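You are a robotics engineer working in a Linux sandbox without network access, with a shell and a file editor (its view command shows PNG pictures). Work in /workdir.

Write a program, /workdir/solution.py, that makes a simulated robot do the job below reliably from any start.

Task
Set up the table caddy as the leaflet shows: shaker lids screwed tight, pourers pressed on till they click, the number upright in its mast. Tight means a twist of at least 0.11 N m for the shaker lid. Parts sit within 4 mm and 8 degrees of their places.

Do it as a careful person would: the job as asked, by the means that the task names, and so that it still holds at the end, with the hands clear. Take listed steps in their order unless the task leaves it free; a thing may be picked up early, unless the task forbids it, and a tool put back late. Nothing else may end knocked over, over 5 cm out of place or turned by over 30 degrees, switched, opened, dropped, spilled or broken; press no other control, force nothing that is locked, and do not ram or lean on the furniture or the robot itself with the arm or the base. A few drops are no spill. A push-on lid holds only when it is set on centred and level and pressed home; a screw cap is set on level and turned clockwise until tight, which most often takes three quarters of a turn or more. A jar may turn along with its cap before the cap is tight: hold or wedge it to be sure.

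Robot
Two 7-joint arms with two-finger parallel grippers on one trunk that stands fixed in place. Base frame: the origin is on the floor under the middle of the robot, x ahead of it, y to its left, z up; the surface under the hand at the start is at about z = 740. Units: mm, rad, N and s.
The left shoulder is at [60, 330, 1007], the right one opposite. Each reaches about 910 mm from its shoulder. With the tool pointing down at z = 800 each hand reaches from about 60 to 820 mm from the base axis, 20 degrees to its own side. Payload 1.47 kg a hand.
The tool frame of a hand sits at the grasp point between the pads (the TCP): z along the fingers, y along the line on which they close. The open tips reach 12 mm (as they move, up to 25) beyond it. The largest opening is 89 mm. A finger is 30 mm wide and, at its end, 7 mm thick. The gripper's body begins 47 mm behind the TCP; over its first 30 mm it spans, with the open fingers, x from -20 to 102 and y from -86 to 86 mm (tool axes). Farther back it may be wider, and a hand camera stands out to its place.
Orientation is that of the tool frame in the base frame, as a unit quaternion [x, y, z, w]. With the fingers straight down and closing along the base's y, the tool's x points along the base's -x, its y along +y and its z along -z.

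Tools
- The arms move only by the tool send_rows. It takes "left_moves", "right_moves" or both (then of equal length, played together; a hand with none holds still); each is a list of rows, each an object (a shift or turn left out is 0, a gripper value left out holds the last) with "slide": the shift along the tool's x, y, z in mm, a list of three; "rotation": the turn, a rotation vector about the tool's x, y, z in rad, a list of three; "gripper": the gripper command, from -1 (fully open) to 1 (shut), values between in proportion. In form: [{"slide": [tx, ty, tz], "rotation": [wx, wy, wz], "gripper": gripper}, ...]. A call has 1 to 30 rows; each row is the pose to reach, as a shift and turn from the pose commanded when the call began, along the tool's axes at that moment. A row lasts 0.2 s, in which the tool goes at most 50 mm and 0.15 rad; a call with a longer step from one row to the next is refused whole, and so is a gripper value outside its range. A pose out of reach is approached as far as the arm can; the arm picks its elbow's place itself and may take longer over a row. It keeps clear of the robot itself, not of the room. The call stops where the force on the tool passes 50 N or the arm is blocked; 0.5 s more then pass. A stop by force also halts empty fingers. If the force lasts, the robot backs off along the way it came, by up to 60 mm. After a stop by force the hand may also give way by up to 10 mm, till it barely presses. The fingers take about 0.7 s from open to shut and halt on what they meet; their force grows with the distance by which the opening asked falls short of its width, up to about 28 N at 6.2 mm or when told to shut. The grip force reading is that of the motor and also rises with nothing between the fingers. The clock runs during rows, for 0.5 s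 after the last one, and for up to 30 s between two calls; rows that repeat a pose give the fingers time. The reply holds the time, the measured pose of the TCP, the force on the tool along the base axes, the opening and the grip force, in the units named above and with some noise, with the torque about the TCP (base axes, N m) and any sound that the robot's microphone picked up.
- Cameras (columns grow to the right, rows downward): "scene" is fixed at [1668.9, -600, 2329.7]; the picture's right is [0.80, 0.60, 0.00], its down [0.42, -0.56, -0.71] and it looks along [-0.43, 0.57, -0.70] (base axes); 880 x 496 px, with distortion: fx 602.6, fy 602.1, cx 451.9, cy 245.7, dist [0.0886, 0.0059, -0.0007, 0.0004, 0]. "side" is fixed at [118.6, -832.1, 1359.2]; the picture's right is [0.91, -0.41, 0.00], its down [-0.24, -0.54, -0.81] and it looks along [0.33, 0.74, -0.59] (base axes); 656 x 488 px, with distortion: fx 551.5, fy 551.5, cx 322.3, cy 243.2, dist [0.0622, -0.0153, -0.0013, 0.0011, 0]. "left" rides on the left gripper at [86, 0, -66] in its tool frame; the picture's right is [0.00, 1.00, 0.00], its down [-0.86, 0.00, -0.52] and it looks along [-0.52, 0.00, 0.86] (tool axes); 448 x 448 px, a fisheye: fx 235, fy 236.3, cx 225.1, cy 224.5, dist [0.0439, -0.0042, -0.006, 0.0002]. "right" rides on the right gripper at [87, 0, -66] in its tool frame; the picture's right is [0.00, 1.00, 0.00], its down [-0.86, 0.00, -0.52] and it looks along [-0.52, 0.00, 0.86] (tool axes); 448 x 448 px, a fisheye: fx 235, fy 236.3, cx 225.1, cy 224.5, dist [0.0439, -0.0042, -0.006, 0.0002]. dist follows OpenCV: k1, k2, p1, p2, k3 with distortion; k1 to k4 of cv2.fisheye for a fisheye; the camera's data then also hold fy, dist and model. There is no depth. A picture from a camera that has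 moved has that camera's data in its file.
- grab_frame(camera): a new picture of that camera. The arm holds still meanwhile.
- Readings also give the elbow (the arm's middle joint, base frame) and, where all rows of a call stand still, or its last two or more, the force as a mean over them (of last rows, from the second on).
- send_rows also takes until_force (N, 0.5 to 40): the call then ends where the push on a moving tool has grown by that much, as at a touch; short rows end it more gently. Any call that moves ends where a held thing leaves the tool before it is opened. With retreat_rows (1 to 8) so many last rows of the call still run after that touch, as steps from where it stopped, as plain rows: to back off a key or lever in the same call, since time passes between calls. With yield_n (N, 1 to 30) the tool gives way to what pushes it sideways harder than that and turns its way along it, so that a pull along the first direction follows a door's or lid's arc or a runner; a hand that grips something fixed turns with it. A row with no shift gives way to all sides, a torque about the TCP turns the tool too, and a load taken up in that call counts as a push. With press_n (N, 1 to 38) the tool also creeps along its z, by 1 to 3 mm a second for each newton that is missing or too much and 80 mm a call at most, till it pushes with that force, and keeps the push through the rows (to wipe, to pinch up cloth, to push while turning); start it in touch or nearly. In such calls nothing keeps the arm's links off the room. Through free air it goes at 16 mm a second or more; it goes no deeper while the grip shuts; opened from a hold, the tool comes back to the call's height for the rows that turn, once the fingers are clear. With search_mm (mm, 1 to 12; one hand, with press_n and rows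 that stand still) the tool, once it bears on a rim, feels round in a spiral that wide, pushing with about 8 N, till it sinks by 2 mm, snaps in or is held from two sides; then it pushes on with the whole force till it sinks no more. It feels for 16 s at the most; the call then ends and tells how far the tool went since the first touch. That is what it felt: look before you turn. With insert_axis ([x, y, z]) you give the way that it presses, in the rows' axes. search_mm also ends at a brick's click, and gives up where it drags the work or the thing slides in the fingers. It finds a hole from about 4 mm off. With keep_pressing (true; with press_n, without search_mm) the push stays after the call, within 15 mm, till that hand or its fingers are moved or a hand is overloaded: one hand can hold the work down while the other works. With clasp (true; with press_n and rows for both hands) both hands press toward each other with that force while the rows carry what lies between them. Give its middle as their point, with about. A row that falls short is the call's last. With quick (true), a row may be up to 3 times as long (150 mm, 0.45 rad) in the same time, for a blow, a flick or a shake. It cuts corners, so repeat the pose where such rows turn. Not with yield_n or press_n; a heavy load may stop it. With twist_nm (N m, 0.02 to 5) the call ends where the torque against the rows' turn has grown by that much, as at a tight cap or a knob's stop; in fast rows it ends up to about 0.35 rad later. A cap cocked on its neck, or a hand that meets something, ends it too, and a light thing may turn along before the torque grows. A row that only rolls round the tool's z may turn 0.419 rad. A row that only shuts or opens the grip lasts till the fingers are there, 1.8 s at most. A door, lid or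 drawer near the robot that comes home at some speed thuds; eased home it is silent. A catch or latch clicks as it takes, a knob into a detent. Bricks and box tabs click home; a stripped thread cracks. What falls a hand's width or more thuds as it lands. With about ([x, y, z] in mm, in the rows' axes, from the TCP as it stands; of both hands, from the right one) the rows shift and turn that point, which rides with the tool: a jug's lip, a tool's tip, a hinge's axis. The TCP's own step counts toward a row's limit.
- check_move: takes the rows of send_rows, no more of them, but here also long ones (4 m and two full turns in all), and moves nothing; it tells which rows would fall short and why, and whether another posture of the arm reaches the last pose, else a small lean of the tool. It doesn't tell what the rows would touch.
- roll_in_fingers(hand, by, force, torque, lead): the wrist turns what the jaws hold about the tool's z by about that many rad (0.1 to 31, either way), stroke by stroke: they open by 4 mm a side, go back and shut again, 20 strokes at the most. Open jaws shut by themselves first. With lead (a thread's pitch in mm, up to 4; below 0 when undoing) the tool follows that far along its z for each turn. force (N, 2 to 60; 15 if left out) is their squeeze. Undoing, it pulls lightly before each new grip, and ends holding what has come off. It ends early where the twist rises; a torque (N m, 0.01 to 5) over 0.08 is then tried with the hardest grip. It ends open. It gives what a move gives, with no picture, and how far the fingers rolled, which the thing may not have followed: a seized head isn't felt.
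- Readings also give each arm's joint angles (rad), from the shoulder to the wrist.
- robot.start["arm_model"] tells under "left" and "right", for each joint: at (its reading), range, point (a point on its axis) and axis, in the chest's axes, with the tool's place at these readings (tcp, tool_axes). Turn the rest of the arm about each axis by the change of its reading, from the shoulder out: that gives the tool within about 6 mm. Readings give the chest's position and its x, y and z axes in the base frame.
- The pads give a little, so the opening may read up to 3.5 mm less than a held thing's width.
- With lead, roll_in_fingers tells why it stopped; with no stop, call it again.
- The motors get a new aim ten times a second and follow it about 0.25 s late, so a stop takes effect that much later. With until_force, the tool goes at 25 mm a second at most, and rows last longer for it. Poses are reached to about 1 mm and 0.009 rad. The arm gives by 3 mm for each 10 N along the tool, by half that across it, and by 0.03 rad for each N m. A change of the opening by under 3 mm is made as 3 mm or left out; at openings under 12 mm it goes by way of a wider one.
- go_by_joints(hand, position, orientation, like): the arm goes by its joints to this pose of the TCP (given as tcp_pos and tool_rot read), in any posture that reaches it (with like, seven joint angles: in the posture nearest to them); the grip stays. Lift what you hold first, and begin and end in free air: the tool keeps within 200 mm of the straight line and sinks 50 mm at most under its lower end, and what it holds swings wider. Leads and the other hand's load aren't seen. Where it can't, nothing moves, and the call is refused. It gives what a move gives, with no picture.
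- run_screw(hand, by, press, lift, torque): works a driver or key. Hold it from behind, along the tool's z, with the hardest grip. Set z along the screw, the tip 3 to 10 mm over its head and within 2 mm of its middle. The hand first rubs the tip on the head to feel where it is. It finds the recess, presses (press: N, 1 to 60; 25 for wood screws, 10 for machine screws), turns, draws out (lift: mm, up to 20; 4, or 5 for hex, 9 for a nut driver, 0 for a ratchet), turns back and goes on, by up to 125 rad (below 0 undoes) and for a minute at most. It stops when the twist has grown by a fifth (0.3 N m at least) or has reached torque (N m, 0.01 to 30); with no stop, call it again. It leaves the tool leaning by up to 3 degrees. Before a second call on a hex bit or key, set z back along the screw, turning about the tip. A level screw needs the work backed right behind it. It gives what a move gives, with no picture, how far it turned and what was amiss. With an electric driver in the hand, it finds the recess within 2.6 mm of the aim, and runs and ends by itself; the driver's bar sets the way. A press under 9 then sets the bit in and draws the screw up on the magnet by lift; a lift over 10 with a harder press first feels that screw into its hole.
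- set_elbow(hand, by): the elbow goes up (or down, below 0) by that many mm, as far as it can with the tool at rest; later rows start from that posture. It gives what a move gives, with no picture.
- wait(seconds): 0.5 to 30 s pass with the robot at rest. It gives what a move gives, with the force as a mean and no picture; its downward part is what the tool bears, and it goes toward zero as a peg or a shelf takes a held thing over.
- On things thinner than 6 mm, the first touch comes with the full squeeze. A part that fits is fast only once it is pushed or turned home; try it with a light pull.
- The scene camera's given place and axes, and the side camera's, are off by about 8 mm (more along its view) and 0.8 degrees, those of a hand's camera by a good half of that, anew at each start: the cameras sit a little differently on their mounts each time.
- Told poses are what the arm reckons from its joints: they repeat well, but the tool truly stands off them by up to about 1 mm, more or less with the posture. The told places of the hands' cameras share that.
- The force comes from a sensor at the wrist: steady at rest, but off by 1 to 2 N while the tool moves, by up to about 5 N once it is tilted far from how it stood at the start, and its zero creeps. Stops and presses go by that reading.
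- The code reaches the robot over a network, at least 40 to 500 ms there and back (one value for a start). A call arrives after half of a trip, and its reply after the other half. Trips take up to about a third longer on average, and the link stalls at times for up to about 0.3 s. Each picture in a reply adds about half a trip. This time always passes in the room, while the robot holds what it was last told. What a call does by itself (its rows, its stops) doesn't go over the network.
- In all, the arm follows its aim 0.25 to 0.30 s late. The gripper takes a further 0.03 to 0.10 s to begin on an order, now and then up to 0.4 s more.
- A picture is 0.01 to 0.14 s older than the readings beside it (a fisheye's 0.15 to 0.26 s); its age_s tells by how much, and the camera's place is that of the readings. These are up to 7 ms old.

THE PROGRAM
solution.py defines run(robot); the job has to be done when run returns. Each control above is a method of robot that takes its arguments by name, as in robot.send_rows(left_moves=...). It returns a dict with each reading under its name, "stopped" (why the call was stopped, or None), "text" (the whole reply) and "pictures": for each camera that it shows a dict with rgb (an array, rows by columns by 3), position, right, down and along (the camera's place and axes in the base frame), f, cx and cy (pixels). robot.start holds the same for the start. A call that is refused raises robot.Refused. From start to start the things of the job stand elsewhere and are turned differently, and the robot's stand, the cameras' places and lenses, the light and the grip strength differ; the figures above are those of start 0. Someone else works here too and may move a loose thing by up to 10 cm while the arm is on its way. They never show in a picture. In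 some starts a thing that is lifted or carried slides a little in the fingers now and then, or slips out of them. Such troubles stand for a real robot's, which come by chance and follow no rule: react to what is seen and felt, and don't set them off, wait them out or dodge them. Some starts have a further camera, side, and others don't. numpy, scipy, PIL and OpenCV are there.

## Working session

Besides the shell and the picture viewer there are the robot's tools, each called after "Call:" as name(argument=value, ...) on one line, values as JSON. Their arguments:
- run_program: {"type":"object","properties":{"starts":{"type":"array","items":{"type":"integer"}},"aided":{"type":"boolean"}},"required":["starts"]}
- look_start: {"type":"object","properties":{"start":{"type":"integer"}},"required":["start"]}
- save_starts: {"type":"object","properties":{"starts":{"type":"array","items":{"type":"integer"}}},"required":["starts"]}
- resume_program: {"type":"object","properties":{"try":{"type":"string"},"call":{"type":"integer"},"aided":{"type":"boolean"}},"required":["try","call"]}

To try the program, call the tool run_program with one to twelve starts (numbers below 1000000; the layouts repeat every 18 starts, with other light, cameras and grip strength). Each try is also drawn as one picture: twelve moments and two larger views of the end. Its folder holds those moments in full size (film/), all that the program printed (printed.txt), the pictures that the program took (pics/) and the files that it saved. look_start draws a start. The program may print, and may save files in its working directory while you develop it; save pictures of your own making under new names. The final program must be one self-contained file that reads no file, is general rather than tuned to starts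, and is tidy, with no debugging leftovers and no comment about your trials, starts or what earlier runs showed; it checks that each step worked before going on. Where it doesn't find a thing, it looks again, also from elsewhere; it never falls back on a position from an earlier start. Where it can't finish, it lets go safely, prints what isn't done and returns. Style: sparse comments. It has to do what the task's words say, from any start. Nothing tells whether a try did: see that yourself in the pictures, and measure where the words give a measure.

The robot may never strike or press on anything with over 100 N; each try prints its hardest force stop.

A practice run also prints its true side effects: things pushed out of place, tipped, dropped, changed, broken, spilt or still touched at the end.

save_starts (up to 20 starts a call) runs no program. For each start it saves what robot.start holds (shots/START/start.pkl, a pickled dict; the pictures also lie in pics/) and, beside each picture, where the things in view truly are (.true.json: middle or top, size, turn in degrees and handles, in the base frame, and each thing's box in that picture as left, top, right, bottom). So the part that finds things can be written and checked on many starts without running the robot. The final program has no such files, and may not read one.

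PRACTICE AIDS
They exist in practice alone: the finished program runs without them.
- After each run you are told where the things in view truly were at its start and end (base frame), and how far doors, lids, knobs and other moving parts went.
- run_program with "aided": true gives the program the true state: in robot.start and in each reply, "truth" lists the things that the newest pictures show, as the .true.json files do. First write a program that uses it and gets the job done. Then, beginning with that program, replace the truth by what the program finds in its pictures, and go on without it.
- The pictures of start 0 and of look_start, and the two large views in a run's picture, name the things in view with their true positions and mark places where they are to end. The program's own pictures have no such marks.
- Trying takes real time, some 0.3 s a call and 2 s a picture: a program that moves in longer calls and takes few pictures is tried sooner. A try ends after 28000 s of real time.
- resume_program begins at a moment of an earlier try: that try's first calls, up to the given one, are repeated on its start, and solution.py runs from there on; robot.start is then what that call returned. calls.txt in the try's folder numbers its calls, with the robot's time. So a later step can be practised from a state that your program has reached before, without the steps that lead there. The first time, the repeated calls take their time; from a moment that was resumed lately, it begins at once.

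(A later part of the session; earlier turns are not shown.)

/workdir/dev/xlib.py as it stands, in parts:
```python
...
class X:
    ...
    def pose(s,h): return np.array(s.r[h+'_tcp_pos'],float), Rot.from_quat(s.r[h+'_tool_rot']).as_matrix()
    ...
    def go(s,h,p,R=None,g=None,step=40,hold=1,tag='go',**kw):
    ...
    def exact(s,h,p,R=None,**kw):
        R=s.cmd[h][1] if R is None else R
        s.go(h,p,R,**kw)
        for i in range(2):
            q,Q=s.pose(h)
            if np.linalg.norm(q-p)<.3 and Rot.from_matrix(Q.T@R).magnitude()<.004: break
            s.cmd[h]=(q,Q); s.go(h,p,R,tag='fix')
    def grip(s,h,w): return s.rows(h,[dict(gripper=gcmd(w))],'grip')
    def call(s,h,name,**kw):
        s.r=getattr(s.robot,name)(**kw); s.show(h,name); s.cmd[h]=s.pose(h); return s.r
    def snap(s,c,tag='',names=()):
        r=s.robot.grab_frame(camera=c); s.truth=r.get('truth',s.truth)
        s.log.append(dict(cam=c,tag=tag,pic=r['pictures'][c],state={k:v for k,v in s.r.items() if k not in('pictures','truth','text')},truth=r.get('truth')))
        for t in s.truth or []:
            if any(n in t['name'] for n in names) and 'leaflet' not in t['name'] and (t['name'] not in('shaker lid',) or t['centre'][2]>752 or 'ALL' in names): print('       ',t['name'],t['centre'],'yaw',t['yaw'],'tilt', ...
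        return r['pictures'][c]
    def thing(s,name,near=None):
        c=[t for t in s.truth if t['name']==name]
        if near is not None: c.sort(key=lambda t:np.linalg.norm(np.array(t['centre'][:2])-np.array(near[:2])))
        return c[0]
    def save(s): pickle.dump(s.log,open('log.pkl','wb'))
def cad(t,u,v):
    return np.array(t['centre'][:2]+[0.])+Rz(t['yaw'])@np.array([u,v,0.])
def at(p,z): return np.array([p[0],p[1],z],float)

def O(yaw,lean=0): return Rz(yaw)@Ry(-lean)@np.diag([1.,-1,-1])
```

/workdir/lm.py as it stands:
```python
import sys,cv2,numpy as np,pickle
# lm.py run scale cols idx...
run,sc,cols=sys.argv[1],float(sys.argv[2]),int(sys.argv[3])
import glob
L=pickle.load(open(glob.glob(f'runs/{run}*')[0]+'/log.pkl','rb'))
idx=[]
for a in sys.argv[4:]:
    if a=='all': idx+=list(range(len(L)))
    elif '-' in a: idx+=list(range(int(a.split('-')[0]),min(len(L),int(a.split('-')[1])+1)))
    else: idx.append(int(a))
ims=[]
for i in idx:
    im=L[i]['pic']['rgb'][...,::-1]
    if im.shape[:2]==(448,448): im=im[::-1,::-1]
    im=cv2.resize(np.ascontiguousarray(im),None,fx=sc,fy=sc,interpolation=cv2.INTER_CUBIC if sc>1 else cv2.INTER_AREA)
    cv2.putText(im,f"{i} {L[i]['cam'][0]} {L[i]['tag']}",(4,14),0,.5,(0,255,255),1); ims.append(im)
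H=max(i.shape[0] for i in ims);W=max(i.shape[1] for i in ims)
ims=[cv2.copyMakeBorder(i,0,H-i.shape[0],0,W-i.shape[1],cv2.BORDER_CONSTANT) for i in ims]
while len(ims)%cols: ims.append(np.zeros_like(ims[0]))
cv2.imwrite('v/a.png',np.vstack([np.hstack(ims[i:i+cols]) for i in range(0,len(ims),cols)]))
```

Call:
resume_program(try="010_start0", call=35, aided=true)

```text
start 0: the program ran to its end; ended at 89 s after 24 calls; force stops 0; side effects: tc oil is still touched; picture: runs/011_start0/film.png
truly, at the start (base frame, mm): table caddy middle [349.0, -108.0, 756.0], turned 173.0 degrees; cheese shaker middle [357.0, 268.0, 777.0], turned 34.0 degrees; chili shaker middle [524.0, 119.0, 777.0], turned 66.0 degrees; herb shaker middle [332.0, 129.0, 777.0], turned -65.0 degrees; oil cruet middle [370.0, 25.0, 793.0], turned 67.0 degrees; vinegar cruet middle [510.0, -9.0, 793.0], turned -47.0 degrees; number mast middle [503.0, -245.0, 815.0], turned -96.0 degrees; table number card middle [494.0, -330.0, 776.0], turned -96.0 degrees; shaker lid middle [322.0, -335.0, 749.0], turned -35.0 degrees; shaker lid middle [577.0, -235.0, 749.0], turned 84.0 degrees; shaker lid middle [410.0, -291.0, 749.0], turned -101.0 degrees; pourer middle [300.0, -265.0, 755.0], turned 7.0 degrees; pourer middle [383.0, -478.0, 755.0], turned 168.0 degrees; caddy leaflet middle [692.0, 30.0, 873.0], turned -88.0 degrees; number holder middle [499.0, -290.0, 751.0], turned -96.0 degrees
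truly, at the end (base frame, mm): table caddy middle [349.0, -108.0, 756.0], turned 173.0 degrees; cheese shaker middle [357.0, 268.0, 777.0], turned 34.0 degrees; chili shaker middle [524.0, 119.0, 777.0], turned 66.0 degrees; herb shaker middle [332.0, 129.0, 777.0], turned -65.0 degrees; oil cruet middle [413.0, -153.0, 802.0], turned 60.0 degrees; vinegar cruet middle [510.0, -9.0, 793.0], turned -47.0 degrees; number mast middle [503.0, -245.0, 815.0], turned -96.0 degrees; table number card middle [494.0, -330.0, 776.0], turned -96.0 degrees; shaker lid middle [322.0, -335.0, 749.0], turned -35.0 degrees; shaker lid middle [577.0, -235.0, 749.0], turned 84.0 degrees; shaker lid middle [410.0, -291.0, 749.0], turned -101.0 degrees; pourer middle [300.0, -265.0, 755.0], turned 7.0 degrees; pourer middle [258.0, -471.0, 751.0], turned -50.0 degrees; number holder middle [499.0, -290.0, 751.0], turned -96.0 degrees; pump knob middle [440.0, 435.0, 751.0], turned -90.0 degrees; portion collar middle [340.0, 480.0, 746.0], turned -90.0 degrees
tilt 90 [740.0, 770.0]
        pourer [454.0, -483.0, 755.0] yaw -1.0 tilt 90 [738.0, 772.0]
go         t=71.2 r p=[453.0, -476.0, 968.2] F=[-0.2, -0.1, 0.0] T=[-0.02, -0.01, -0.03] w=29.7 gf=28.1 q=[-0.93  0.29  0.22  1.84  0.62  1.7  -2.41]  
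        oil cruet [413.0, -153.0, 801.0] yaw 60.0 tilt 0 [748.0, 855.0]
        pourer [300.0, -265.0, 755.0] yaw 7.0 tilt 90 [740.0, 770.0]
        pourer [453.0, -484.0, 955.0] yaw -12.0 tilt 92 [937.0, 973.0]
go         t=75.1 r p=[420.9, -351.9, 970.2] F=[-0.7, 0.2, 0.5] T=[-0.05, -0.09, 0.0] w=0.0 gf=22.5 q=[-0.91 -0.52  0.73  2.39  0.38  1.17 -0.59] stopped in row 13 (right hand): the held thing left the tool; the comm {'heard': 'thud'}
go         t=78.6 r p=[420.2, -300.2, 969.9] F=[0.0, -0.1, 0.3] T=[-0.04, 0.01, 0.0] w=0.0 gf=22.5 q=[-1.18 -0.19  0.88  2.2   0.61  1.52  0.71]  
        oil cruet [413.0, -153.0, 801.0] yaw 60.0 tilt 0 [748.0, 855.0]
        pourer [300.0, -265.0, 755.0] yaw 7.0 tilt 90 [740.0, 770.0]
        pourer [258.0, -471.0, 751.0] yaw -50.0 tilt 115 [723.0, 779.0]
go         t=81.1 r p=[417.1, -164.8, 905.7] F=[0.2, 0.0, 0.1] T=[-0.03, 0.02, 0.01] w=0.0 gf=22.2 q=[-1.04 -0.17  1.13  2.35  0.81  1.2   0.86]  
        oil cruet [413.0, -153.0, 801.0] yaw 60.0 tilt 0 [748.0, 855.0]
        pourer [300.0, -265.0, 755.0] yaw 7.0 tilt 90 [740.0, 770.0]
        pourer [258.0, -471.0, 751.0] yaw -50.0 tilt 115 [723.0, 779.0]
go         t=82.9 r p=[420.8, -167.1, 879.5] F=[0.7, -2.7, 12.0] T=[-0.04, 0.02, 0.0] w=0.0 gf=23.0 q=[-1.05 -0.03  1.18  2.38  0.74  1.06  0.88]  
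fix        t=84.3 r p=[420.7, -167.0, 879.4] F=[1.0, -5.7, 22.7] T=[0.01, 0.06, 0.06] w=0.0 gf=22.8 q=[-1.05 -0.04  1.18  2.39  0.75  1.06  0.88]  
fix        t=85.6 r p=[420.8, -166.2, 879.3] F=[2.6, -7.9, 34.7] T=[0.0, 0.16, -0.08] w=0.0 gf=22.6 q=[-1.05 -0.03  1.18  2.38  0.73  1.06  0.89]  
        oil cruet [413.0, -152.0, 802.0] yaw 60.0 tilt 1 [748.0, 856.0]
        pourer [300.0, -265.0, 755.0] yaw 7.0 tilt 90 [740.0, 770.0]
        pourer [258.0, -471.0, 751.0] yaw -50.0 tilt 115 [723.0, 779.0]
go         t=88.0 r p=[421.3, -167.1, 880.2] F=[-1.0, -0.9, 4.8] T=[-0.04, 0.06, 0.0] w=0.0 gf=23.0 q=[-1.04 -0.03  1.18  2.38  0.73  1.06  0.89] stopped in row 2 (right hand): the force on the tool changed by as muc 
        oil cruet [413.0, -153.0, 802.0] yaw 60.0 tilt 1 [748.0, 855.0]
        pourer [300.0, -265.0, 755.0] yaw 7.0 tilt 90 [740.0, 770.0]
        pourer [258.0, -471.0, 751.0] yaw -50.0 tilt 115 [723.0, 779.0]
```

```bash
cd /workdir && sed -n 1,22p runs/011_start0/printed.txt | cut -c1-260; python lm.py 011 1 3 0-5
```

```text
        oil cruet [413.0, -153.0, 801.0] yaw 60.0 tilt 0 [748.0, 855.0]
        pourer [300.0, -265.0, 755.0] yaw 7.0 tilt 90 [740.0, 770.0]
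        pourer [453.0, -483.0, 755.0] yaw 0.0 tilt 90 [738.0, 772.0]
go         t=61.9 r p=[452.6, -476.4, 828.4] F=[-0.3, 0.2, 0.2] T=[-0.05, -0.02, -0.04] w=54.7 gf=0.1 q=[-0.9   0.52  0.2   1.93  0.59  1.43 -2.57]  
        oil cruet [413.0, -153.0, 801.0] yaw 60.0 tilt 0 [748.0, 855.0]
        pourer [300.0, -265.0, 755.0] yaw 7.0 tilt 90 [740.0, 770.0]
        pourer [453.0, -483.0, 755.0] yaw 0.0 tilt 90 [738.0, 772.0]
go         t=64.0 r p=[452.5, -476.6, 767.5] F=[-0.3, 0.0, 0.0] T=[-0.02, -0.01, -0.03] w=54.7 gf=0.0 q=[-0.88  0.66  0.2   1.91  0.58  1.33 -2.63]  
fix        t=65.2 r p=[452.7, -475.5, 767.8] F=[-0.3, 0.0, 0.2] T=[-0.04, 0.0, -0.03] w=54.7 gf=0.0 q=[-0.89  0.66  0.2   1.91  0.59  1.33 -2.63]  
fix        t=66.5 r p=[453.3, -476.3, 767.7] F=[-0.3, -0.2, 0.2] T=[-0.02, -0.01, -0.04] w=54.7 gf=0.1 q=[-0.89  0.67  0.2   1.91  0.59  1.33 -2.63]  
grip       t=68.6 r p=[453.3, -476.2, 767.7] F=[0.0, 0.0, 0.1] T=[-0.02, 0.01, 0.0] w=29.7 gf=28.2 q=[-0.88  0.66  0.2   1.91  0.59  1.32 -2.63]  
        oil cruet [413.0, -153.0, 801.0] yaw 60.0 tilt 0 [748.0, 855.0]
        pourer [300.0, -265.0, 755.0] yaw 7.0 tilt 90 [740.0, 770.0]
        pourer [454.0, -483.0, 755.0] yaw -1.0 tilt 90 [738.0, 772.0]
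go         t=71.2 r p=[453.0, -476.0, 968.2] F=[-0.2, -0.1, 0.0] T=[-0.02, -0.01, -0.03] w=29.7 gf=28.1 q=[-0.93  0.29  0.22  1.84  0.62  1.7  -2.41]  
        oil cruet [413.0, -153.0, 801.0] yaw 60.0 tilt 0 [748.0, 855.0]
        pourer [300.0, -265.0, 755.0] yaw 7.0 tilt 90 [740.0, 770.0]
        pourer [453.0, -484.0, 955.0] yaw -12.0 tilt 92 [937.0, 973.0]
go         t=75.1 r p=[420.9, -351.9, 970.2] F=[-0.7, 0.2, 0.5] T=[-0.05, -0.09, 0.0] w=0.0 gf=22.5 q=[-0.91 -0.52  0.73  2.39  0.38  1.17 -0.59] stopped in row 13 (right hand): the held thing left the tool; the comm {'heard': 'thud'}
go         t=78.6 r p=[420.2, -300.2, 969.9] F=[0.0, -0.1, 0.3] T=[-0.04, 0.01, 0.0] w=0.0 gf=22.5 q=[-1.18 -0.19  0.88  2.2   0.61  1.52  0.71]  
        oil cruet [413.0, -153.0, 801.0] yaw 60.0 tilt 0 [748.0, 855.0]
        pourer [300.0, -265.0, 755.0] yaw 7.0 tilt 90 [740.0, 770.0]
```

View /workdir/v/a.png

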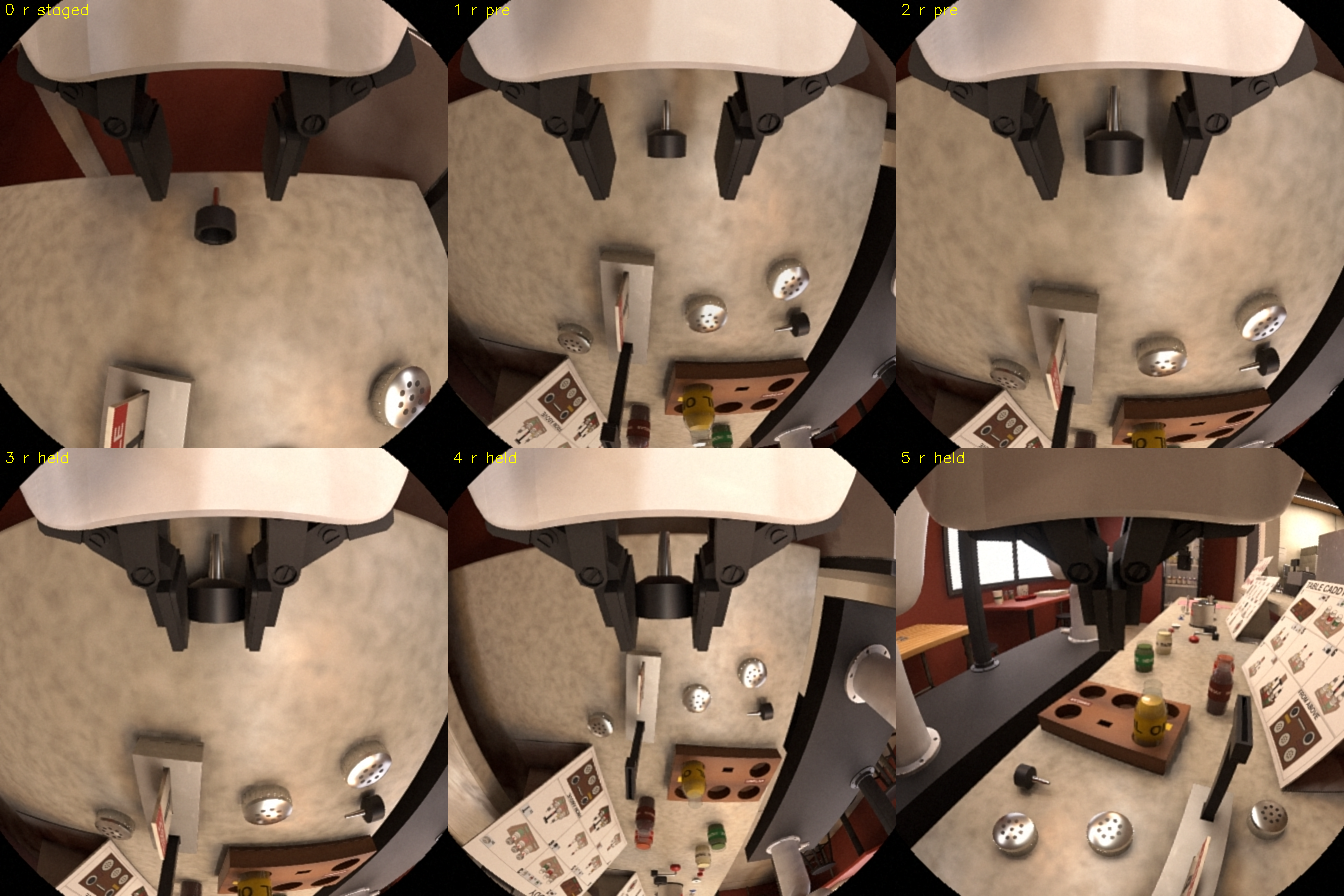

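```bash
cd /workdir && sed -n 34,50p runs/011_start0/calls.txt; cat > dev/e6.py <<'E'
def run(robot):
    x=X(robot)
    try: body(x)
    finally: x.save()
def rel(x,h):
    x.snap(h,'held'); p,R=x.pose(h); t=x.thing('pourer',p); print('        in hand',R.T@(np.array(t['centre'])-p),'tilt',t['tilt'],'yaw',t['yaw'])
def body(x):
    h='right'; N=['oil','pourer']; w=np.array([413,-153.]); off=np.array([-7,0,12.])
    p,R=x.pose(h); rel(x,h)
    x.go(h,p+[0,0,20],step=10); rel(x,h)
    x.call(h,'wait',seconds=10); rel(x,h)
    x.go(h,p+[0,0,100],step=10); rel(x,h)
    x.go(h,p+[0,0,20],step=40); rel(x,h)
    x.go(h,p+[0,0,140],step=40); rel(x,h)
    x.go(h,p+[0,0,140],O(70,30)); rel(x,h)
    x.go(h,p+[0,0,140],O(40,0)); rel(x,h)
    R=O(-70,-35)
    x.go(h,p+[0,0,140],R); rel(x,h)
    x.go(h,[420,-300,970],R); rel(x,h)
    if x.r['right_grip_width']<20: return
    x.go(h,at(w,900)-R@off,R); x.snap(h,'over',N); o=x.thing('oil cruet')
    x.exact(h,at(o['centre'],855+8+10)-R@off,R); x.snap(h,'over',N); x.snap('side')
    x.go(h,at(o['centre'],840)-R@off,step=2,until_force=3); x.snap(h,'on',N); x.snap('side')
E
cat dev/xlib.py dev/e6.py > solution.py
```

```text
34 54.7 s grab_frame
35 58.7 s wait
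36 59.0 s grab_frame
37 61.9 s send_rows
38 62.3 s grab_frame
39 64.0 s send_rows
40 65.2 s send_rows
41 66.5 s send_rows
42 66.9 s grab_frame
43 68.6 s send_rows
44 69.0 s grab_frame
45 71.2 s send_rows
46 71.6 s grab_frame
47 75.1 s send_rows
48 78.6 s send_rows
49 79.0 s grab_frame
50 81.1 s send_rows
```

Call:
resume_program(try="011_start0", call=43, aided=true)

```text
start 0: the program ran to its end; ended at 116 s after 29 calls; force stops 0; side effects: tc vinegar top is still touched; picture: runs/012_start0/film.png
truly, at the start (base frame, mm): table caddy middle [349.0, -108.0, 756.0], turned 173.0 degrees; cheese shaker middle [357.0, 268.0, 777.0], turned 34.0 degrees; chili shaker middle [524.0, 119.0, 777.0], turned 66.0 degrees; herb shaker middle [332.0, 129.0, 777.0], turned -65.0 degrees; oil cruet middle [370.0, 25.0, 793.0], turned 67.0 degrees; vinegar cruet middle [510.0, -9.0, 793.0], turned -47.0 degrees; number mast middle [503.0, -245.0, 815.0], turned -96.0 degrees; table number card middle [494.0, -330.0, 776.0], turned -96.0 degrees; shaker lid middle [322.0, -335.0, 749.0], turned -35.0 degrees; shaker lid middle [577.0, -235.0, 749.0], turned 84.0 degrees; shaker lid middle [410.0, -291.0, 749.0], turned -101.0 degrees; pourer middle [300.0, -265.0, 755.0], turned 7.0 degrees; pourer middle [383.0, -478.0, 755.0], turned 168.0 degrees; caddy leaflet middle [692.0, 30.0, 873.0], turned -88.0 degrees; number holder middle [499.0, -290.0, 751.0], turned -96.0 degrees
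truly, at the end (base frame, mm): table caddy middle [349.0, -108.0, 756.0], turned 173.0 degrees; cheese shaker middle [357.0, 268.0, 777.0], turned 34.0 degrees; chili shaker middle [524.0, 119.0, 777.0], turned 66.0 degrees; herb shaker middle [332.0, 129.0, 777.0], turned -65.0 degrees; oil cruet middle [413.0, -153.0, 802.0], turned 60.0 degrees; vinegar cruet middle [510.0, -9.0, 793.0], turned -47.0 degrees; number mast middle [503.0, -245.0, 815.0], turned -96.0 degrees; table number card middle [494.0, -330.0, 776.0], turned -96.0 degrees; shaker lid middle [322.0, -335.0, 749.0], turned -35.0 degrees; shaker lid middle [577.0, -235.0, 749.0], turned 84.0 degrees; shaker lid middle [410.0, -291.0, 749.0], turned -101.0 degrees; pourer middle [300.0, -265.0, 755.0], turned 7.0 degrees; pourer middle [414.0, -152.0, 865.0], turned -78.0 degrees; number holder middle [499.0, -290.0, 751.0], turned -96.0 degrees; pump knob middle [440.0, 435.0, 751.0], turned -90.0 degrees; portion collar middle [340.0, 480.0, 746.0], turned -90.0 degrees
] tilt 90 yaw -1.0
go         t=89.6 r p=[453.4, -476.9, 907.8] F=[0.0, -0.1, -0.2] T=[0.01, 0.01, 0.0] w=29.7 gf=27.9 q=[-0.92  0.38  0.22  1.9   0.6   1.58 -2.48]  
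        in hand [-14.55   0.65   1.55] tilt 90 yaw -1.0
go         t=92.2 r p=[453.7, -475.9, 907.7] F=[-0.1, 0.0, -0.2] T=[0.0, 0.0, 0.0] w=29.7 gf=28.1 q=[-0.82  0.01  0.22  2.25  0.58  1.1  -2.15]  
        in hand [-15.3    0.66   1.14] tilt 65 yaw 52.0
go         t=95.3 r p=[453.4, -476.3, 907.8] F=[0.1, -0.1, -0.4] T=[-0.01, 0.03, 0.01] w=29.7 gf=28.0 q=[-0.76 -0.1   0.39  2.33  0.06  0.91 -1.11]  
        in hand [-14.97   0.     0.71] tilt 36 yaw 31.0
go         t=100.1 r p=[453.7, -476.4, 907.6] F=[-0.1, 0.1, -0.1] T=[-0.02, 0.01, 0.01] w=29.7 gf=27.7 q=[-0.81  0.29  0.28  1.89  0.3   1.47  0.59]  
        in hand [-16.16  -1.13   1.14] tilt 1 yaw -77.0
go         t=102.8 r p=[419.3, -300.4, 970.6] F=[0.1, -0.3, -0.2] T=[0.02, 0.03, 0.01] w=29.7 gf=27.4 q=[-0.65 -0.13  0.39  2.21  0.54  1.47  0.78]  
        in hand [-15.56  -0.24   0.75] tilt 1 yaw -77.0
go         t=105.3 r p=[416.9, -164.9, 906.3] F=[0.0, 0.4, 0.0] T=[-0.07, 0.02, 0.02] w=29.7 gf=27.5 q=[-0.46 -0.09  0.58  2.37  0.72  1.14  0.92]  
        oil cruet [413.0, -153.0, 801.0] yaw 60.0 tilt 0 [748.0, 855.0]
        pourer [300.0, -265.0, 755.0] yaw 7.0 tilt 90 [740.0, 770.0]
        pourer [412.0, -152.0, 914.0] yaw -77.0 tilt 1 [893.0, 936.0]
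go         t=107.1 r p=[416.1, -164.9, 879.5] F=[-0.2, 0.0, 0.1] T=[-0.03, -0.02, -0.01] w=29.7 gf=27.2 q=[-0.45 -0.03  0.58  2.4   0.72  1.05  0.89]  
fix        t=108.5 r p=[417.5, -165.2, 878.5] F=[-0.2, -0.3, 0.0] T=[0.01, -0.02, -0.01] w=29.7 gf=28.1 q=[-0.44 -0.02  0.58  2.4   0.72  1.04  0.9 ]  
fix        t=109.8 r p=[417.5, -164.9, 878.7] F=[-0.3, 0.1, 0.1] T=[-0.04, -0.02, 0.0] w=29.7 gf=27.6 q=[-0.45 -0.02  0.58  2.4   0.73  1.04  0.9 ]  
        oil cruet [413.0, -153.0, 801.0] yaw 60.0 tilt 0 [748.0, 855.0]
        pourer [300.0, -265.0, 755.0] yaw 7.0 tilt 90 [740.0, 770.0]
        pourer [413.0, -152.0, 887.0] yaw -78.0 tilt 1 [866.0, 908.0]
go         t=114.5 r p=[417.7, -165.3, 856.4] F=[-0.3, -0.4, 0.9] T=[-0.03, 0.01, 0.0] w=29.7 gf=28.1 q=[-0.44  0.04  0.58  2.41  0.73  0.98  0.87] stopped in row 14 (right hand): the force on the tool changed by as mu 
        oil cruet [413.0, -153.0, 802.0] yaw 60.0 tilt 0 [748.0, 855.0]
        pourer [300.0, -265.0, 755.0] yaw 7.0 tilt 90 [740.0, 770.0]
        pourer [414.0, -152.0, 865.0] yaw -78.0 tilt 1 [843.0, 886.0]
```

```bash
cd /workdir && cat runs/012_start0/printed.txt | cut -c1-230
```

```text
        in hand [-14.35   0.64   1.68] tilt 90 yaw -1.0
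go         t=70.7 r p=[453.3, -476.0, 788.3] F=[-0.2, -0.2, -0.1] T=[0.02, -0.02, -0.03] w=29.7 gf=27.8 q=[-0.89  0.61  0.2   1.92  0.59  1.36 -2.61]  
        in hand [-15.48   0.74   1.12] tilt 90 yaw -1.0
wait       t=82.1 r p=[453.3, -476.0, 788.1] F=[-0.2, -0.2, -0.1] T=[0.01, 0.0, -0.04] w=29.7 gf=27.7 q=[-0.89  0.61  0.2   1.92  0.59  1.36 -2.61]  
        in hand [-15.31   0.74   1.01] tilt 90 yaw -1.0
go         t=85.3 r p=[453.7, -476.7, 867.7] F=[0.0, 0.1, -0.1] T=[-0.01, 0.0, 0.0] w=29.7 gf=27.8 q=[-0.91  0.45  0.21  1.92  0.6   1.5  -2.53]  
        in hand [-14.59   0.34   1.35] tilt 90 yaw -1.0
go         t=87.4 r p=[453.7, -475.7, 787.0] F=[-0.2, -0.3, -0.1] T=[0.01, -0.01, -0.03] w=29.7 gf=28.1 q=[-0.89  0.62  0.2   1.92  0.59  1.35 -2.61]  
        in hand [-14.01   0.34   0.94] tilt 90 yaw -1.0
go         t=89.6 r p=[453.4, -476.9, 907.8] F=[0.0, -0.1, -0.2] T=[0.01, 0.01, 0.0] w=29.7 gf=27.9 q=[-0.92  0.38  0.22  1.9   0.6   1.58 -2.48]  
        in hand [-14.55   0.65   1.55] tilt 90 yaw -1.0
go         t=92.2 r p=[453.7, -475.9, 907.7] F=[-0.1, 0.0, -0.2] T=[0.0, 0.0, 0.0] w=29.7 gf=28.1 q=[-0.82  0.01  0.22  2.25  0.58  1.1  -2.15]  
        in hand [-15.3    0.66   1.14] tilt 65 yaw 52.0
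go         t=95.3 r p=[453.4, -476.3, 907.8] F=[0.1, -0.1, -0.4] T=[-0.01, 0.03, 0.01] w=29.7 gf=28.0 q=[-0.76 -0.1   0.39  2.33  0.06  0.91 -1.11]  
        in hand [-14.97   0.     0.71] tilt 36 yaw 31.0
go         t=100.1 r p=[453.7, -476.4, 907.6] F=[-0.1, 0.1, -0.1] T=[-0.02, 0.01, 0.01] w=29.7 gf=27.7 q=[-0.81  0.29  0.28  1.89  0.3   1.47  0.59]  
        in hand [-16.16  -1.13   1.14] tilt 1 yaw -77.0
go         t=102.8 r p=[419.3, -300.4, 970.6] F=[0.1, -0.3, -0.2] T=[0.02, 0.03, 0.01] w=29.7 gf=27.4 q=[-0.65 -0.13  0.39  2.21  0.54  1.47  0.78]  
        in hand [-15.56  -0.24   0.75] tilt 1 yaw -77.0
go         t=105.3 r p=[416.9, -164.9, 906.3] F=[0.0, 0.4, 0.0] T=[-0.07, 0.02, 0.02] w=29.7 gf=27.5 q=[-0.46 -0.09  0.58  2.37  0.72  1.14  0.92]  
        oil cruet [413.0, -153.0, 801.0] yaw 60.0 tilt 0 [748.0, 855.0]
        pourer [300.0, -265.0, 755.0] yaw 7.0 tilt 90 [740.0, 770.0]
        pourer [412.0, -152.0, 914.0] yaw -77.0 tilt 1 [893.0, 936.0]
go         t=107.1 r p=[416.1, -164.9, 879.5] F=[-0.2, 0.0, 0.1] T=[-0.03, -0.02, -0.01] w=29.7 gf=27.2 q=[-0.45 -0.03  0.58  2.4   0.72  1.05  0.89]  
fix        t=108.5 r p=[417.5, -165.2, 878.5] F=[-0.2, -0.3, 0.0] T=[0.01, -0.02, -0.01] w=29.7 gf=28.1 q=[-0.44 -0.02  0.58  2.4   0.72  1.04  0.9 ]  
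fix        t=109.8 r p=[417.5, -164.9, 878.7] F=[-0.3, 0.1, 0.1] T=[-0.04, -0.02, 0.0] w=29.7 gf=27.6 q=[-0.45 -0.02  0.58  2.4   0.73  1.04  0.9 ]  
        oil cruet [413.0, -153.0, 801.0] yaw 60.0 tilt 0 [748.0, 855.0]
        pourer [300.0, -265.0, 755.0] yaw 7.0 tilt 90 [740.0, 770.0]
        pourer [413.0, -152.0, 887.0] yaw -78.0 tilt 1 [866.0, 908.0]
go         t=114.5 r p=[417.7, -165.3, 856.4] F=[-0.3, -0.4, 0.9] T=[-0.03, 0.01, 0.0] w=29.7 gf=28.1 q=[-0.44  0.04  0.58  2.41  0.73  0.98  0.87] stopped in row 14 (right hand): the force on the tool changed by as mu 
        oil cruet [413.0, -153.0, 802.0] yaw 60.0 tilt 0 [748.0, 855.0]
        pourer [300.0, -265.0, 755.0] yaw 7.0 tilt 90 [740.0, 770.0]
        pourer [414.0, -152.0, 865.0] yaw -78.0 tilt 1 [843.0, 886.0]
```

```bash
cd /workdir && tail -4 runs/012_start0/calls.txt; cat > dev/e7.py <<'E'
def run(robot):
    x=X(robot)
    try: body(x)
    finally: x.save()
def body(x):
    h='right'; N=['oil','pourer']
    p,R=x.pose(h); x.snap(h,'on',N); x.snap('side')
    for k in range(1,13):
        x.go(h,p-[0,0,k*1.0],hold=2,tag='press')
        if x.r.get('heard') or abs(x.r[h+'_ft_force'][2])>36: break
    x.snap(h,'pressed',N)
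    for k in range(k+1,k+5): x.go(h,p-[0,0,k*1.0],hold=2,tag='press')
    x.snap(h,'pressed',N)
    q=x.pose(h)[0]
    x.go(h,p-[0,0,2]);x.grip(h,50); x.go(h,p+[0,0,50]); x.snap(h,'after',N); x.snap('side')
E
cat dev/xlib.py dev/e7.py > solution.py
```

```text
69 110.8 s grab_frame
70 114.5 s send_rows
71 114.8 s grab_frame
72 115.4 s grab_frame
```

Call:
resume_program(try="012_start0", call=72, aided=true)

```text
start 0: the program ran to its end; ended at 142 s after 22 calls; force stops 2, the hardest at 63 N; side effects: none; picture: runs/013_start0/film.png
truly, at the start (base frame, mm): table caddy middle [349.0, -108.0, 756.0], turned 173.0 degrees; cheese shaker middle [357.0, 268.0, 777.0], turned 34.0 degrees; chili shaker middle [524.0, 119.0, 777.0], turned 66.0 degrees; herb shaker middle [332.0, 129.0, 777.0], turned -65.0 degrees; oil cruet middle [370.0, 25.0, 793.0], turned 67.0 degrees; vinegar cruet middle [510.0, -9.0, 793.0], turned -47.0 degrees; number mast middle [503.0, -245.0, 815.0], turned -96.0 degrees; table number card middle [494.0, -330.0, 776.0], turned -96.0 degrees; shaker lid middle [322.0, -335.0, 749.0], turned -35.0 degrees; shaker lid middle [577.0, -235.0, 749.0], turned 84.0 degrees; shaker lid middle [410.0, -291.0, 749.0], turned -101.0 degrees; pourer middle [300.0, -265.0, 755.0], turned 7.0 degrees; pourer middle [383.0, -478.0, 755.0], turned 168.0 degrees; caddy leaflet middle [692.0, 30.0, 873.0], turned -88.0 degrees; number holder middle [499.0, -290.0, 751.0], turned -96.0 degrees
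truly, at the end (base frame, mm): table caddy middle [349.0, -108.0, 756.0], turned 173.0 degrees; cheese shaker middle [357.0, 268.0, 777.0], turned 34.0 degrees; chili shaker middle [524.0, 119.0, 777.0], turned 66.0 degrees; herb shaker middle [332.0, 129.0, 777.0], turned -65.0 degrees; oil cruet middle [413.0, -152.0, 801.0], turned 60.0 degrees; vinegar cruet middle [510.0, -9.0, 793.0], turned -47.0 degrees; number mast middle [503.0, -245.0, 815.0], turned -96.0 degrees; table number card middle [494.0, -330.0, 776.0], turned -96.0 degrees; shaker lid middle [322.0, -335.0, 749.0], turned -35.0 degrees; shaker lid middle [577.0, -235.0, 749.0], turned 84.0 degrees; shaker lid middle [410.0, -291.0, 749.0], turned -101.0 degrees; pourer middle [300.0, -265.0, 755.0], turned 7.0 degrees; pourer middle [413.0, -152.0, 863.0], turned -77.0 degrees; number holder middle [499.0, -290.0, 751.0], turned -96.0 degrees; pump knob middle [440.0, 435.0, 751.0], turned -90.0 degrees; portion collar middle [340.0, 480.0, 746.0], turned -90.0 degrees
F=[-4.2, -1.2, 17.6] T=[0.15, 0.19, 0.04] w=29.7 gf=28.0 q=[-0.44  0.04  0.58  2.4   0.72  0.98  0.87]  
press      t=128.6 r p=[419.8, -165.1, 856.6] F=[-4.3, -1.6, 20.0] T=[0.18, 0.22, 0.04] w=29.7 gf=28.0 q=[-0.43  0.04  0.58  2.4   0.72  0.98  0.87]  
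press      t=130.2 r p=[419.2, -165.9, 854.8] F=[-9.0, -2.8, 39.9] T=[0.35, 0.51, 0.11] w=29.7 gf=27.7 q=[-0.43  0.05  0.58  2.4   0.72  0.98  0.87]  {'heard': 'snap'}
        oil cruet [414.0, -153.0, 802.0] yaw 60.0 tilt 1 [748.0, 856.0]
        pourer [300.0, -265.0, 755.0] yaw 7.0 tilt 90 [740.0, 770.0]
        pourer [415.0, -153.0, 863.0] yaw -78.0 tilt 1 [842.0, 885.0]
press      t=132.3 r p=[419.2, -165.9, 854.8] F=[-8.8, -2.7, 40.2] T=[0.3, 0.52, 0.12] w=29.7 gf=28.3 q=[-0.44  0.05  0.58  2.4   0.72  0.98  0.87]  
press      t=133.5 r p=[419.2, -166.2, 854.0] F=[-1.4, -0.5, 2.9] T=[-0.09, 0.11, 0.01] w=29.7 gf=27.7 q=[-0.43  0.06  0.57  2.4   0.71  0.98  0.87] stopped in row 2 (right hand): the force on the tool passed its limit  {'stops so far': '1, the hardest at 63 N'}
press      t=135.0 r p=[419.5, -166.3, 854.0] F=[-7.7, -3.2, 27.7] T=[-0.05, 0.45, 0.06] w=29.7 gf=28.2 q=[-0.43  0.06  0.57  2.4   0.71  0.98  0.87]  {'stops so far': '1, the hardest at 63 N'}
press      t=136.3 r p=[420.5, -166.4, 854.4] F=[-3.7, -1.5, 5.6] T=[-0.12, 0.22, 0.03] w=29.7 gf=28.1 q=[-0.43  0.07  0.57  2.39  0.7   0.99  0.88] stopped in row 3 (right hand): the force on the tool passed its limit  {'stops so far': '2, the hardest at 63 N'}
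        oil cruet [415.0, -153.0, 802.0] yaw 60.0 tilt 1 [748.0, 856.0]
        pourer [300.0, -265.0, 755.0] yaw 7.0 tilt 90 [740.0, 770.0]
        pourer [416.0, -153.0, 864.0] yaw -77.0 tilt 1 [842.0, 885.0]
go         t=138.1 r p=[418.7, -165.5, 854.0] F=[0.4, -1.1, 0.4] T=[-0.12, -0.11, -0.03] w=29.7 gf=27.9 q=[-0.42  0.05  0.57  2.4   0.71  0.98  0.87]  {'stops so far': '2, the hardest at 63 N'}
grip       t=139.4 r p=[418.2, -165.2, 853.6] F=[0.0, -0.2, 0.1] T=[0.01, 0.02, 0.01] w=49.7 gf=0.0 q=[-0.42  0.06  0.57  2.4   0.71  0.99  0.87]  {'stops so far': '2, the hardest at 63 N'}
go         t=140.9 r p=[417.5, -165.5, 905.3] F=[0.0, 0.0, 0.0] T=[-0.02, 0.03, 0.0] w=49.9 gf=0.1 q=[-0.43 -0.07  0.55  2.36  0.71  1.14  0.92]  {'stops so far': '2, the hardest at 63 N'}
        oil cruet [413.0, -152.0, 801.0] yaw 60.0 tilt 0 [748.0, 855.0]
        pourer [300.0, -265.0, 755.0] yaw 7.0 tilt 90 [740.0, 770.0]
        pourer [413.0, -152.0, 863.0] yaw -77.0 tilt 0 [842.0, 884.0]
```

```bash
cd /workdir && cat runs/013_start0/printed.txt | sed 's/q=\[[^]]*\]//' | cut -c1-230
```

```text
        oil cruet [413.0, -153.0, 802.0] yaw 60.0 tilt 0 [748.0, 855.0]
        pourer [300.0, -265.0, 755.0] yaw 7.0 tilt 90 [740.0, 770.0]
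        pourer [414.0, -152.0, 865.0] yaw -78.0 tilt 1 [843.0, 886.0]
press      t=118.1 r p=[418.0, -165.4, 856.5] F=[-0.7, -0.4, 3.0] T=[-0.02, 0.0, 0.0] w=29.7 gf=28.1   
press      t=119.7 r p=[418.1, -165.1, 856.5] F=[-1.1, -1.1, 5.4] T=[-0.01, 0.03, 0.01] w=29.7 gf=27.6   
press      t=121.1 r p=[418.6, -165.6, 856.6] F=[-1.8, -0.7, 8.0] T=[0.04, 0.11, 0.03] w=29.7 gf=27.8   
press      t=122.7 r p=[418.8, -165.5, 856.5] F=[-2.4, -1.2, 10.5] T=[0.04, 0.1, 0.01] w=29.7 gf=28.5   
press      t=124.2 r p=[418.6, -165.7, 856.5] F=[-2.8, -1.0, 12.5] T=[0.09, 0.09, 0.02] w=29.7 gf=27.6   
press      t=125.7 r p=[419.5, -165.4, 856.5] F=[-3.8, -1.5, 15.3] T=[0.14, 0.16, 0.02] w=29.7 gf=28.3   
press      t=127.1 r p=[419.6, -165.6, 856.5] F=[-4.2, -1.2, 17.6] T=[0.15, 0.19, 0.04] w=29.7 gf=28.0   
press      t=128.6 r p=[419.8, -165.1, 856.6] F=[-4.3, -1.6, 20.0] T=[0.18, 0.22, 0.04] w=29.7 gf=28.0   
press      t=130.2 r p=[419.2, -165.9, 854.8] F=[-9.0, -2.8, 39.9] T=[0.35, 0.51, 0.11] w=29.7 gf=27.7   {'heard': 'snap'}
        oil cruet [414.0, -153.0, 802.0] yaw 60.0 tilt 1 [748.0, 856.0]
        pourer [300.0, -265.0, 755.0] yaw 7.0 tilt 90 [740.0, 770.0]
        pourer [415.0, -153.0, 863.0] yaw -78.0 tilt 1 [842.0, 885.0]
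press      t=132.3 r p=[419.2, -165.9, 854.8] F=[-8.8, -2.7, 40.2] T=[0.3, 0.52, 0.12] w=29.7 gf=28.3   
press      t=133.5 r p=[419.2, -166.2, 854.0] F=[-1.4, -0.5, 2.9] T=[-0.09, 0.11, 0.01] w=29.7 gf=27.7  stopped in row 2 (right hand): the force on the tool passed its limit  {'stops so far': '1, the hardest at 63 N'}
press      t=135.0 r p=[419.5, -166.3, 854.0] F=[-7.7, -3.2, 27.7] T=[-0.05, 0.45, 0.06] w=29.7 gf=28.2   {'stops so far': '1, the hardest at 63 N'}
press      t=136.3 r p=[420.5, -166.4, 854.4] F=[-3.7, -1.5, 5.6] T=[-0.12, 0.22, 0.03] w=29.7 gf=28.1  stopped in row 3 (right hand): the force on the tool passed its limit  {'stops so far': '2, the hardest at 63 N'}
        oil cruet [415.0, -153.0, 802.0] yaw 60.0 tilt 1 [748.0, 856.0]
        pourer [300.0, -265.0, 755.0] yaw 7.0 tilt 90 [740.0, 770.0]
        pourer [416.0, -153.0, 864.0] yaw -77.0 tilt 1 [842.0, 885.0]
go         t=138.1 r p=[418.7, -165.5, 854.0] F=[0.4, -1.1, 0.4] T=[-0.12, -0.11, -0.03] w=29.7 gf=27.9   {'stops so far': '2, the hardest at 63 N'}
grip       t=139.4 r p=[418.2, -165.2, 853.6] F=[0.0, -0.2, 0.1] T=[0.01, 0.02, 0.01] w=49.7 gf=0.0   {'stops so far': '2, the hardest at 63 N'}
go         t=140.9 r p=[417.5, -165.5, 905.3] F=[0.0, 0.0, 0.0] T=[-0.02, 0.03, 0.0] w=49.9 gf=0.1   {'stops so far': '2, the hardest at 63 N'}
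        oil cruet [413.0, -152.0, 801.0] yaw 60.0 tilt 0 [748.0, 855.0]
        pourer [300.0, -265.0, 755.0] yaw 7.0 tilt 90 [740.0, 770.0]
        pourer [413.0, -152.0, 863.0] yaw -77.0 tilt 0 [842.0, 884.0]
```

```bash
cd /workdir && tail -1 runs/013_start0/calls.txt; cat > dev/e8.py <<'E'
def run(robot):
    x=X(robot)
    try: body(x)
    finally: x.save()
def body(x):
    h='right'; N=['mast','card','table caddy']
    p,R=x.pose(h)
    x.go(h,p+[0,-100,90],O(-96),g=40)
    x.go(h,[503,-245,950],O(-96)); x.snap(h,'mast',N)
    x.exact(h,[503,-245,910]); x.snap(h,'mast')
    x.exact(h,[503,-245,884]); x.snap(h,'mast'); x.grip(h,0); x.snap(h,'held',N)
    x.go(h,[503,-245,930],step=15); x.snap(h,'held',N); x.go(h,[503,-245,1035]); x.snap(h,'held',N)
    c=x.thing('table caddy'); s=cad(c,0,37)
    x.go(h,at(s,1035),O(c['yaw']-180)); x.snap(h,'over',N); x.snap('side')
    x.exact(h,at(s,884+27+12)); x.snap(h,'over',N)
    x.exact(h,at(s,884+27+4)); x.snap(h,'over',N); x.snap('side')
E
cat dev/xlib.py dev/e8.py > solution.py
```

```text
94 141.8 s grab_frame
```

Call:
resume_program(try="013_start0", call=94, aided=true)

```text
start 0: the program ran to its end; ended at 177 s after 29 calls; force stops 2, the hardest at 63 N; side effects: tc mast is still touched; picture: runs/014_start0/film.png
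truly, at the start (base frame, mm): table caddy middle [349.0, -108.0, 756.0], turned 173.0 degrees; cheese shaker middle [357.0, 268.0, 777.0], turned 34.0 degrees; chili shaker middle [524.0, 119.0, 777.0], turned 66.0 degrees; herb shaker middle [332.0, 129.0, 777.0], turned -65.0 degrees; oil cruet middle [370.0, 25.0, 793.0], turned 67.0 degrees; vinegar cruet middle [510.0, -9.0, 793.0], turned -47.0 degrees; number mast middle [503.0, -245.0, 815.0], turned -96.0 degrees; table number card middle [494.0, -330.0, 776.0], turned -96.0 degrees; shaker lid middle [322.0, -335.0, 749.0], turned -35.0 degrees; shaker lid middle [577.0, -235.0, 749.0], turned 84.0 degrees; shaker lid middle [410.0, -291.0, 749.0], turned -101.0 degrees; pourer middle [300.0, -265.0, 755.0], turned 7.0 degrees; pourer middle [383.0, -478.0, 755.0], turned 168.0 degrees; caddy leaflet middle [692.0, 30.0, 873.0], turned -88.0 degrees; number holder middle [499.0, -290.0, 751.0], turned -96.0 degrees
truly, at the end (base frame, mm): table caddy middle [349.0, -108.0, 756.0], turned 173.0 degrees; cheese shaker middle [357.0, 268.0, 777.0], turned 34.0 degrees; chili shaker middle [524.0, 119.0, 777.0], turned 66.0 degrees; herb shaker middle [332.0, 129.0, 777.0], turned -65.0 degrees; oil cruet middle [413.0, -152.0, 801.0], turned 60.0 degrees; vinegar cruet middle [510.0, -9.0, 793.0], turned -47.0 degrees; number mast middle [344.0, -144.0, 847.0], turned -7.0 degrees; table number card middle [494.0, -330.0, 776.0], turned -96.0 degrees; shaker lid middle [322.0, -335.0, 749.0], turned -35.0 degrees; shaker lid middle [577.0, -235.0, 749.0], turned 84.0 degrees; shaker lid middle [410.0, -291.0, 749.0], turned -101.0 degrees; pourer middle [300.0, -265.0, 755.0], turned 7.0 degrees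; pourer middle [413.0, -152.0, 863.0], turned -77.0 degrees; number holder middle [499.0, -290.0, 751.0], turned -96.0 degrees; pump knob middle [440.0, 435.0, 751.0], turned -90.0 degrees; portion collar middle [340.0, 480.0, 746.0], turned -90.0 degrees
76.0] yaw -96.0 tilt 0 [745.0, 807.0]
go         t=161.7 r p=[502.6, -245.1, 1035.0] F=[0.0, 0.3, -0.8] T=[-0.06, 0.02, 0.0] w=12.0 gf=27.7 q=[-0.68 -0.15  0.82  1.95  0.11  1.29  1.77]  {'stops so far': '2, the hardest at 63 N'}
        table caddy [349.0, -108.0, 756.0] yaw 173.0 tilt 0 [740.0, 772.0]
        number mast [503.0, -245.0, 966.0] yaw -96.0 tilt 0 [896.0, 1037.0]
        table number card [494.0, -330.0, 776.0] yaw -96.0 tilt 0 [745.0, 807.0]
go         t=165.7 r p=[344.4, -145.8, 1034.8] F=[-0.2, 0.1, -0.2] T=[-0.03, -0.01, 0.01] w=12.0 gf=28.2 q=[-0.16 -0.59  0.57  2.29  0.32  1.38  0.39]  {'stops so far': '2, the hardest at 63 N'}
        table caddy [349.0, -108.0, 756.0] yaw 173.0 tilt 0 [740.0, 772.0]
        number mast [345.0, -145.0, 966.0] yaw -7.0 tilt 0 [896.0, 1037.0]
        table number card [494.0, -330.0, 776.0] yaw -96.0 tilt 0 [745.0, 807.0]
go         t=168.4 r p=[343.6, -145.4, 922.5] F=[-0.1, 0.2, -0.4] T=[-0.03, 0.02, 0.02] w=12.0 gf=28.1 q=[-0.16 -0.52  0.69  2.55  0.38  1.03  0.39]  {'stops so far': '2, the hardest at 63 N'}
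fix        t=169.7 r p=[345.2, -144.7, 922.5] F=[0.1, -0.1, -0.3] T=[0.0, 0.02, 0.01] w=12.0 gf=28.1 q=[-0.17 -0.51  0.7   2.54  0.37  1.03  0.39]  {'stops so far': '2, the hardest at 63 N'}
fix        t=171.0 r p=[344.9, -144.4, 923.7] F=[0.1, 0.0, -0.3] T=[-0.01, 0.04, 0.01] w=12.0 gf=28.1 q=[-0.17 -0.51  0.69  2.54  0.37  1.04  0.39]  {'stops so far': '2, the hardest at 63 N'}
        table caddy [349.0, -108.0, 756.0] yaw 173.0 tilt 0 [740.0, 772.0]
        number mast [345.0, -144.0, 855.0] yaw -7.0 tilt 0 [785.0, 926.0]
        table number card [494.0, -330.0, 776.0] yaw -96.0 tilt 0 [745.0, 807.0]
go         t=172.8 r p=[344.3, -144.9, 915.9] F=[0.3, 0.1, -0.6] T=[-0.02, 0.06, 0.02] w=12.0 gf=27.6 q=[-0.17 -0.5   0.7   2.56  0.37  1.01  0.39]  {'stops so far': '2, the hardest at 63 N'}
fix        t=174.2 r p=[345.5, -144.5, 915.0] F=[0.1, -0.2, -0.5] T=[0.01, 0.04, 0.01] w=12.0 gf=27.4 q=[-0.17 -0.49  0.7   2.56  0.37  1.01  0.39]  {'stops so far': '2, the hardest at 63 N'}
fix        t=175.5 r p=[343.8, -144.3, 914.9] F=[0.0, 0.0, -0.4] T=[-0.01, 0.03, 0.02] w=12.0 gf=28.0 q=[-0.17 -0.5   0.7   2.56  0.38  1.01  0.4 ]  {'stops so far': '2, the hardest at 63 N'}
        table caddy [349.0, -108.0, 756.0] yaw 173.0 tilt 0 [740.0, 772.0]
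        number mast [344.0, -144.0, 847.0] yaw -7.0 tilt 0 [776.0, 917.0]
        table number card [494.0, -330.0, 776.0] yaw -96.0 tilt 0 [745.0, 807.0]
```

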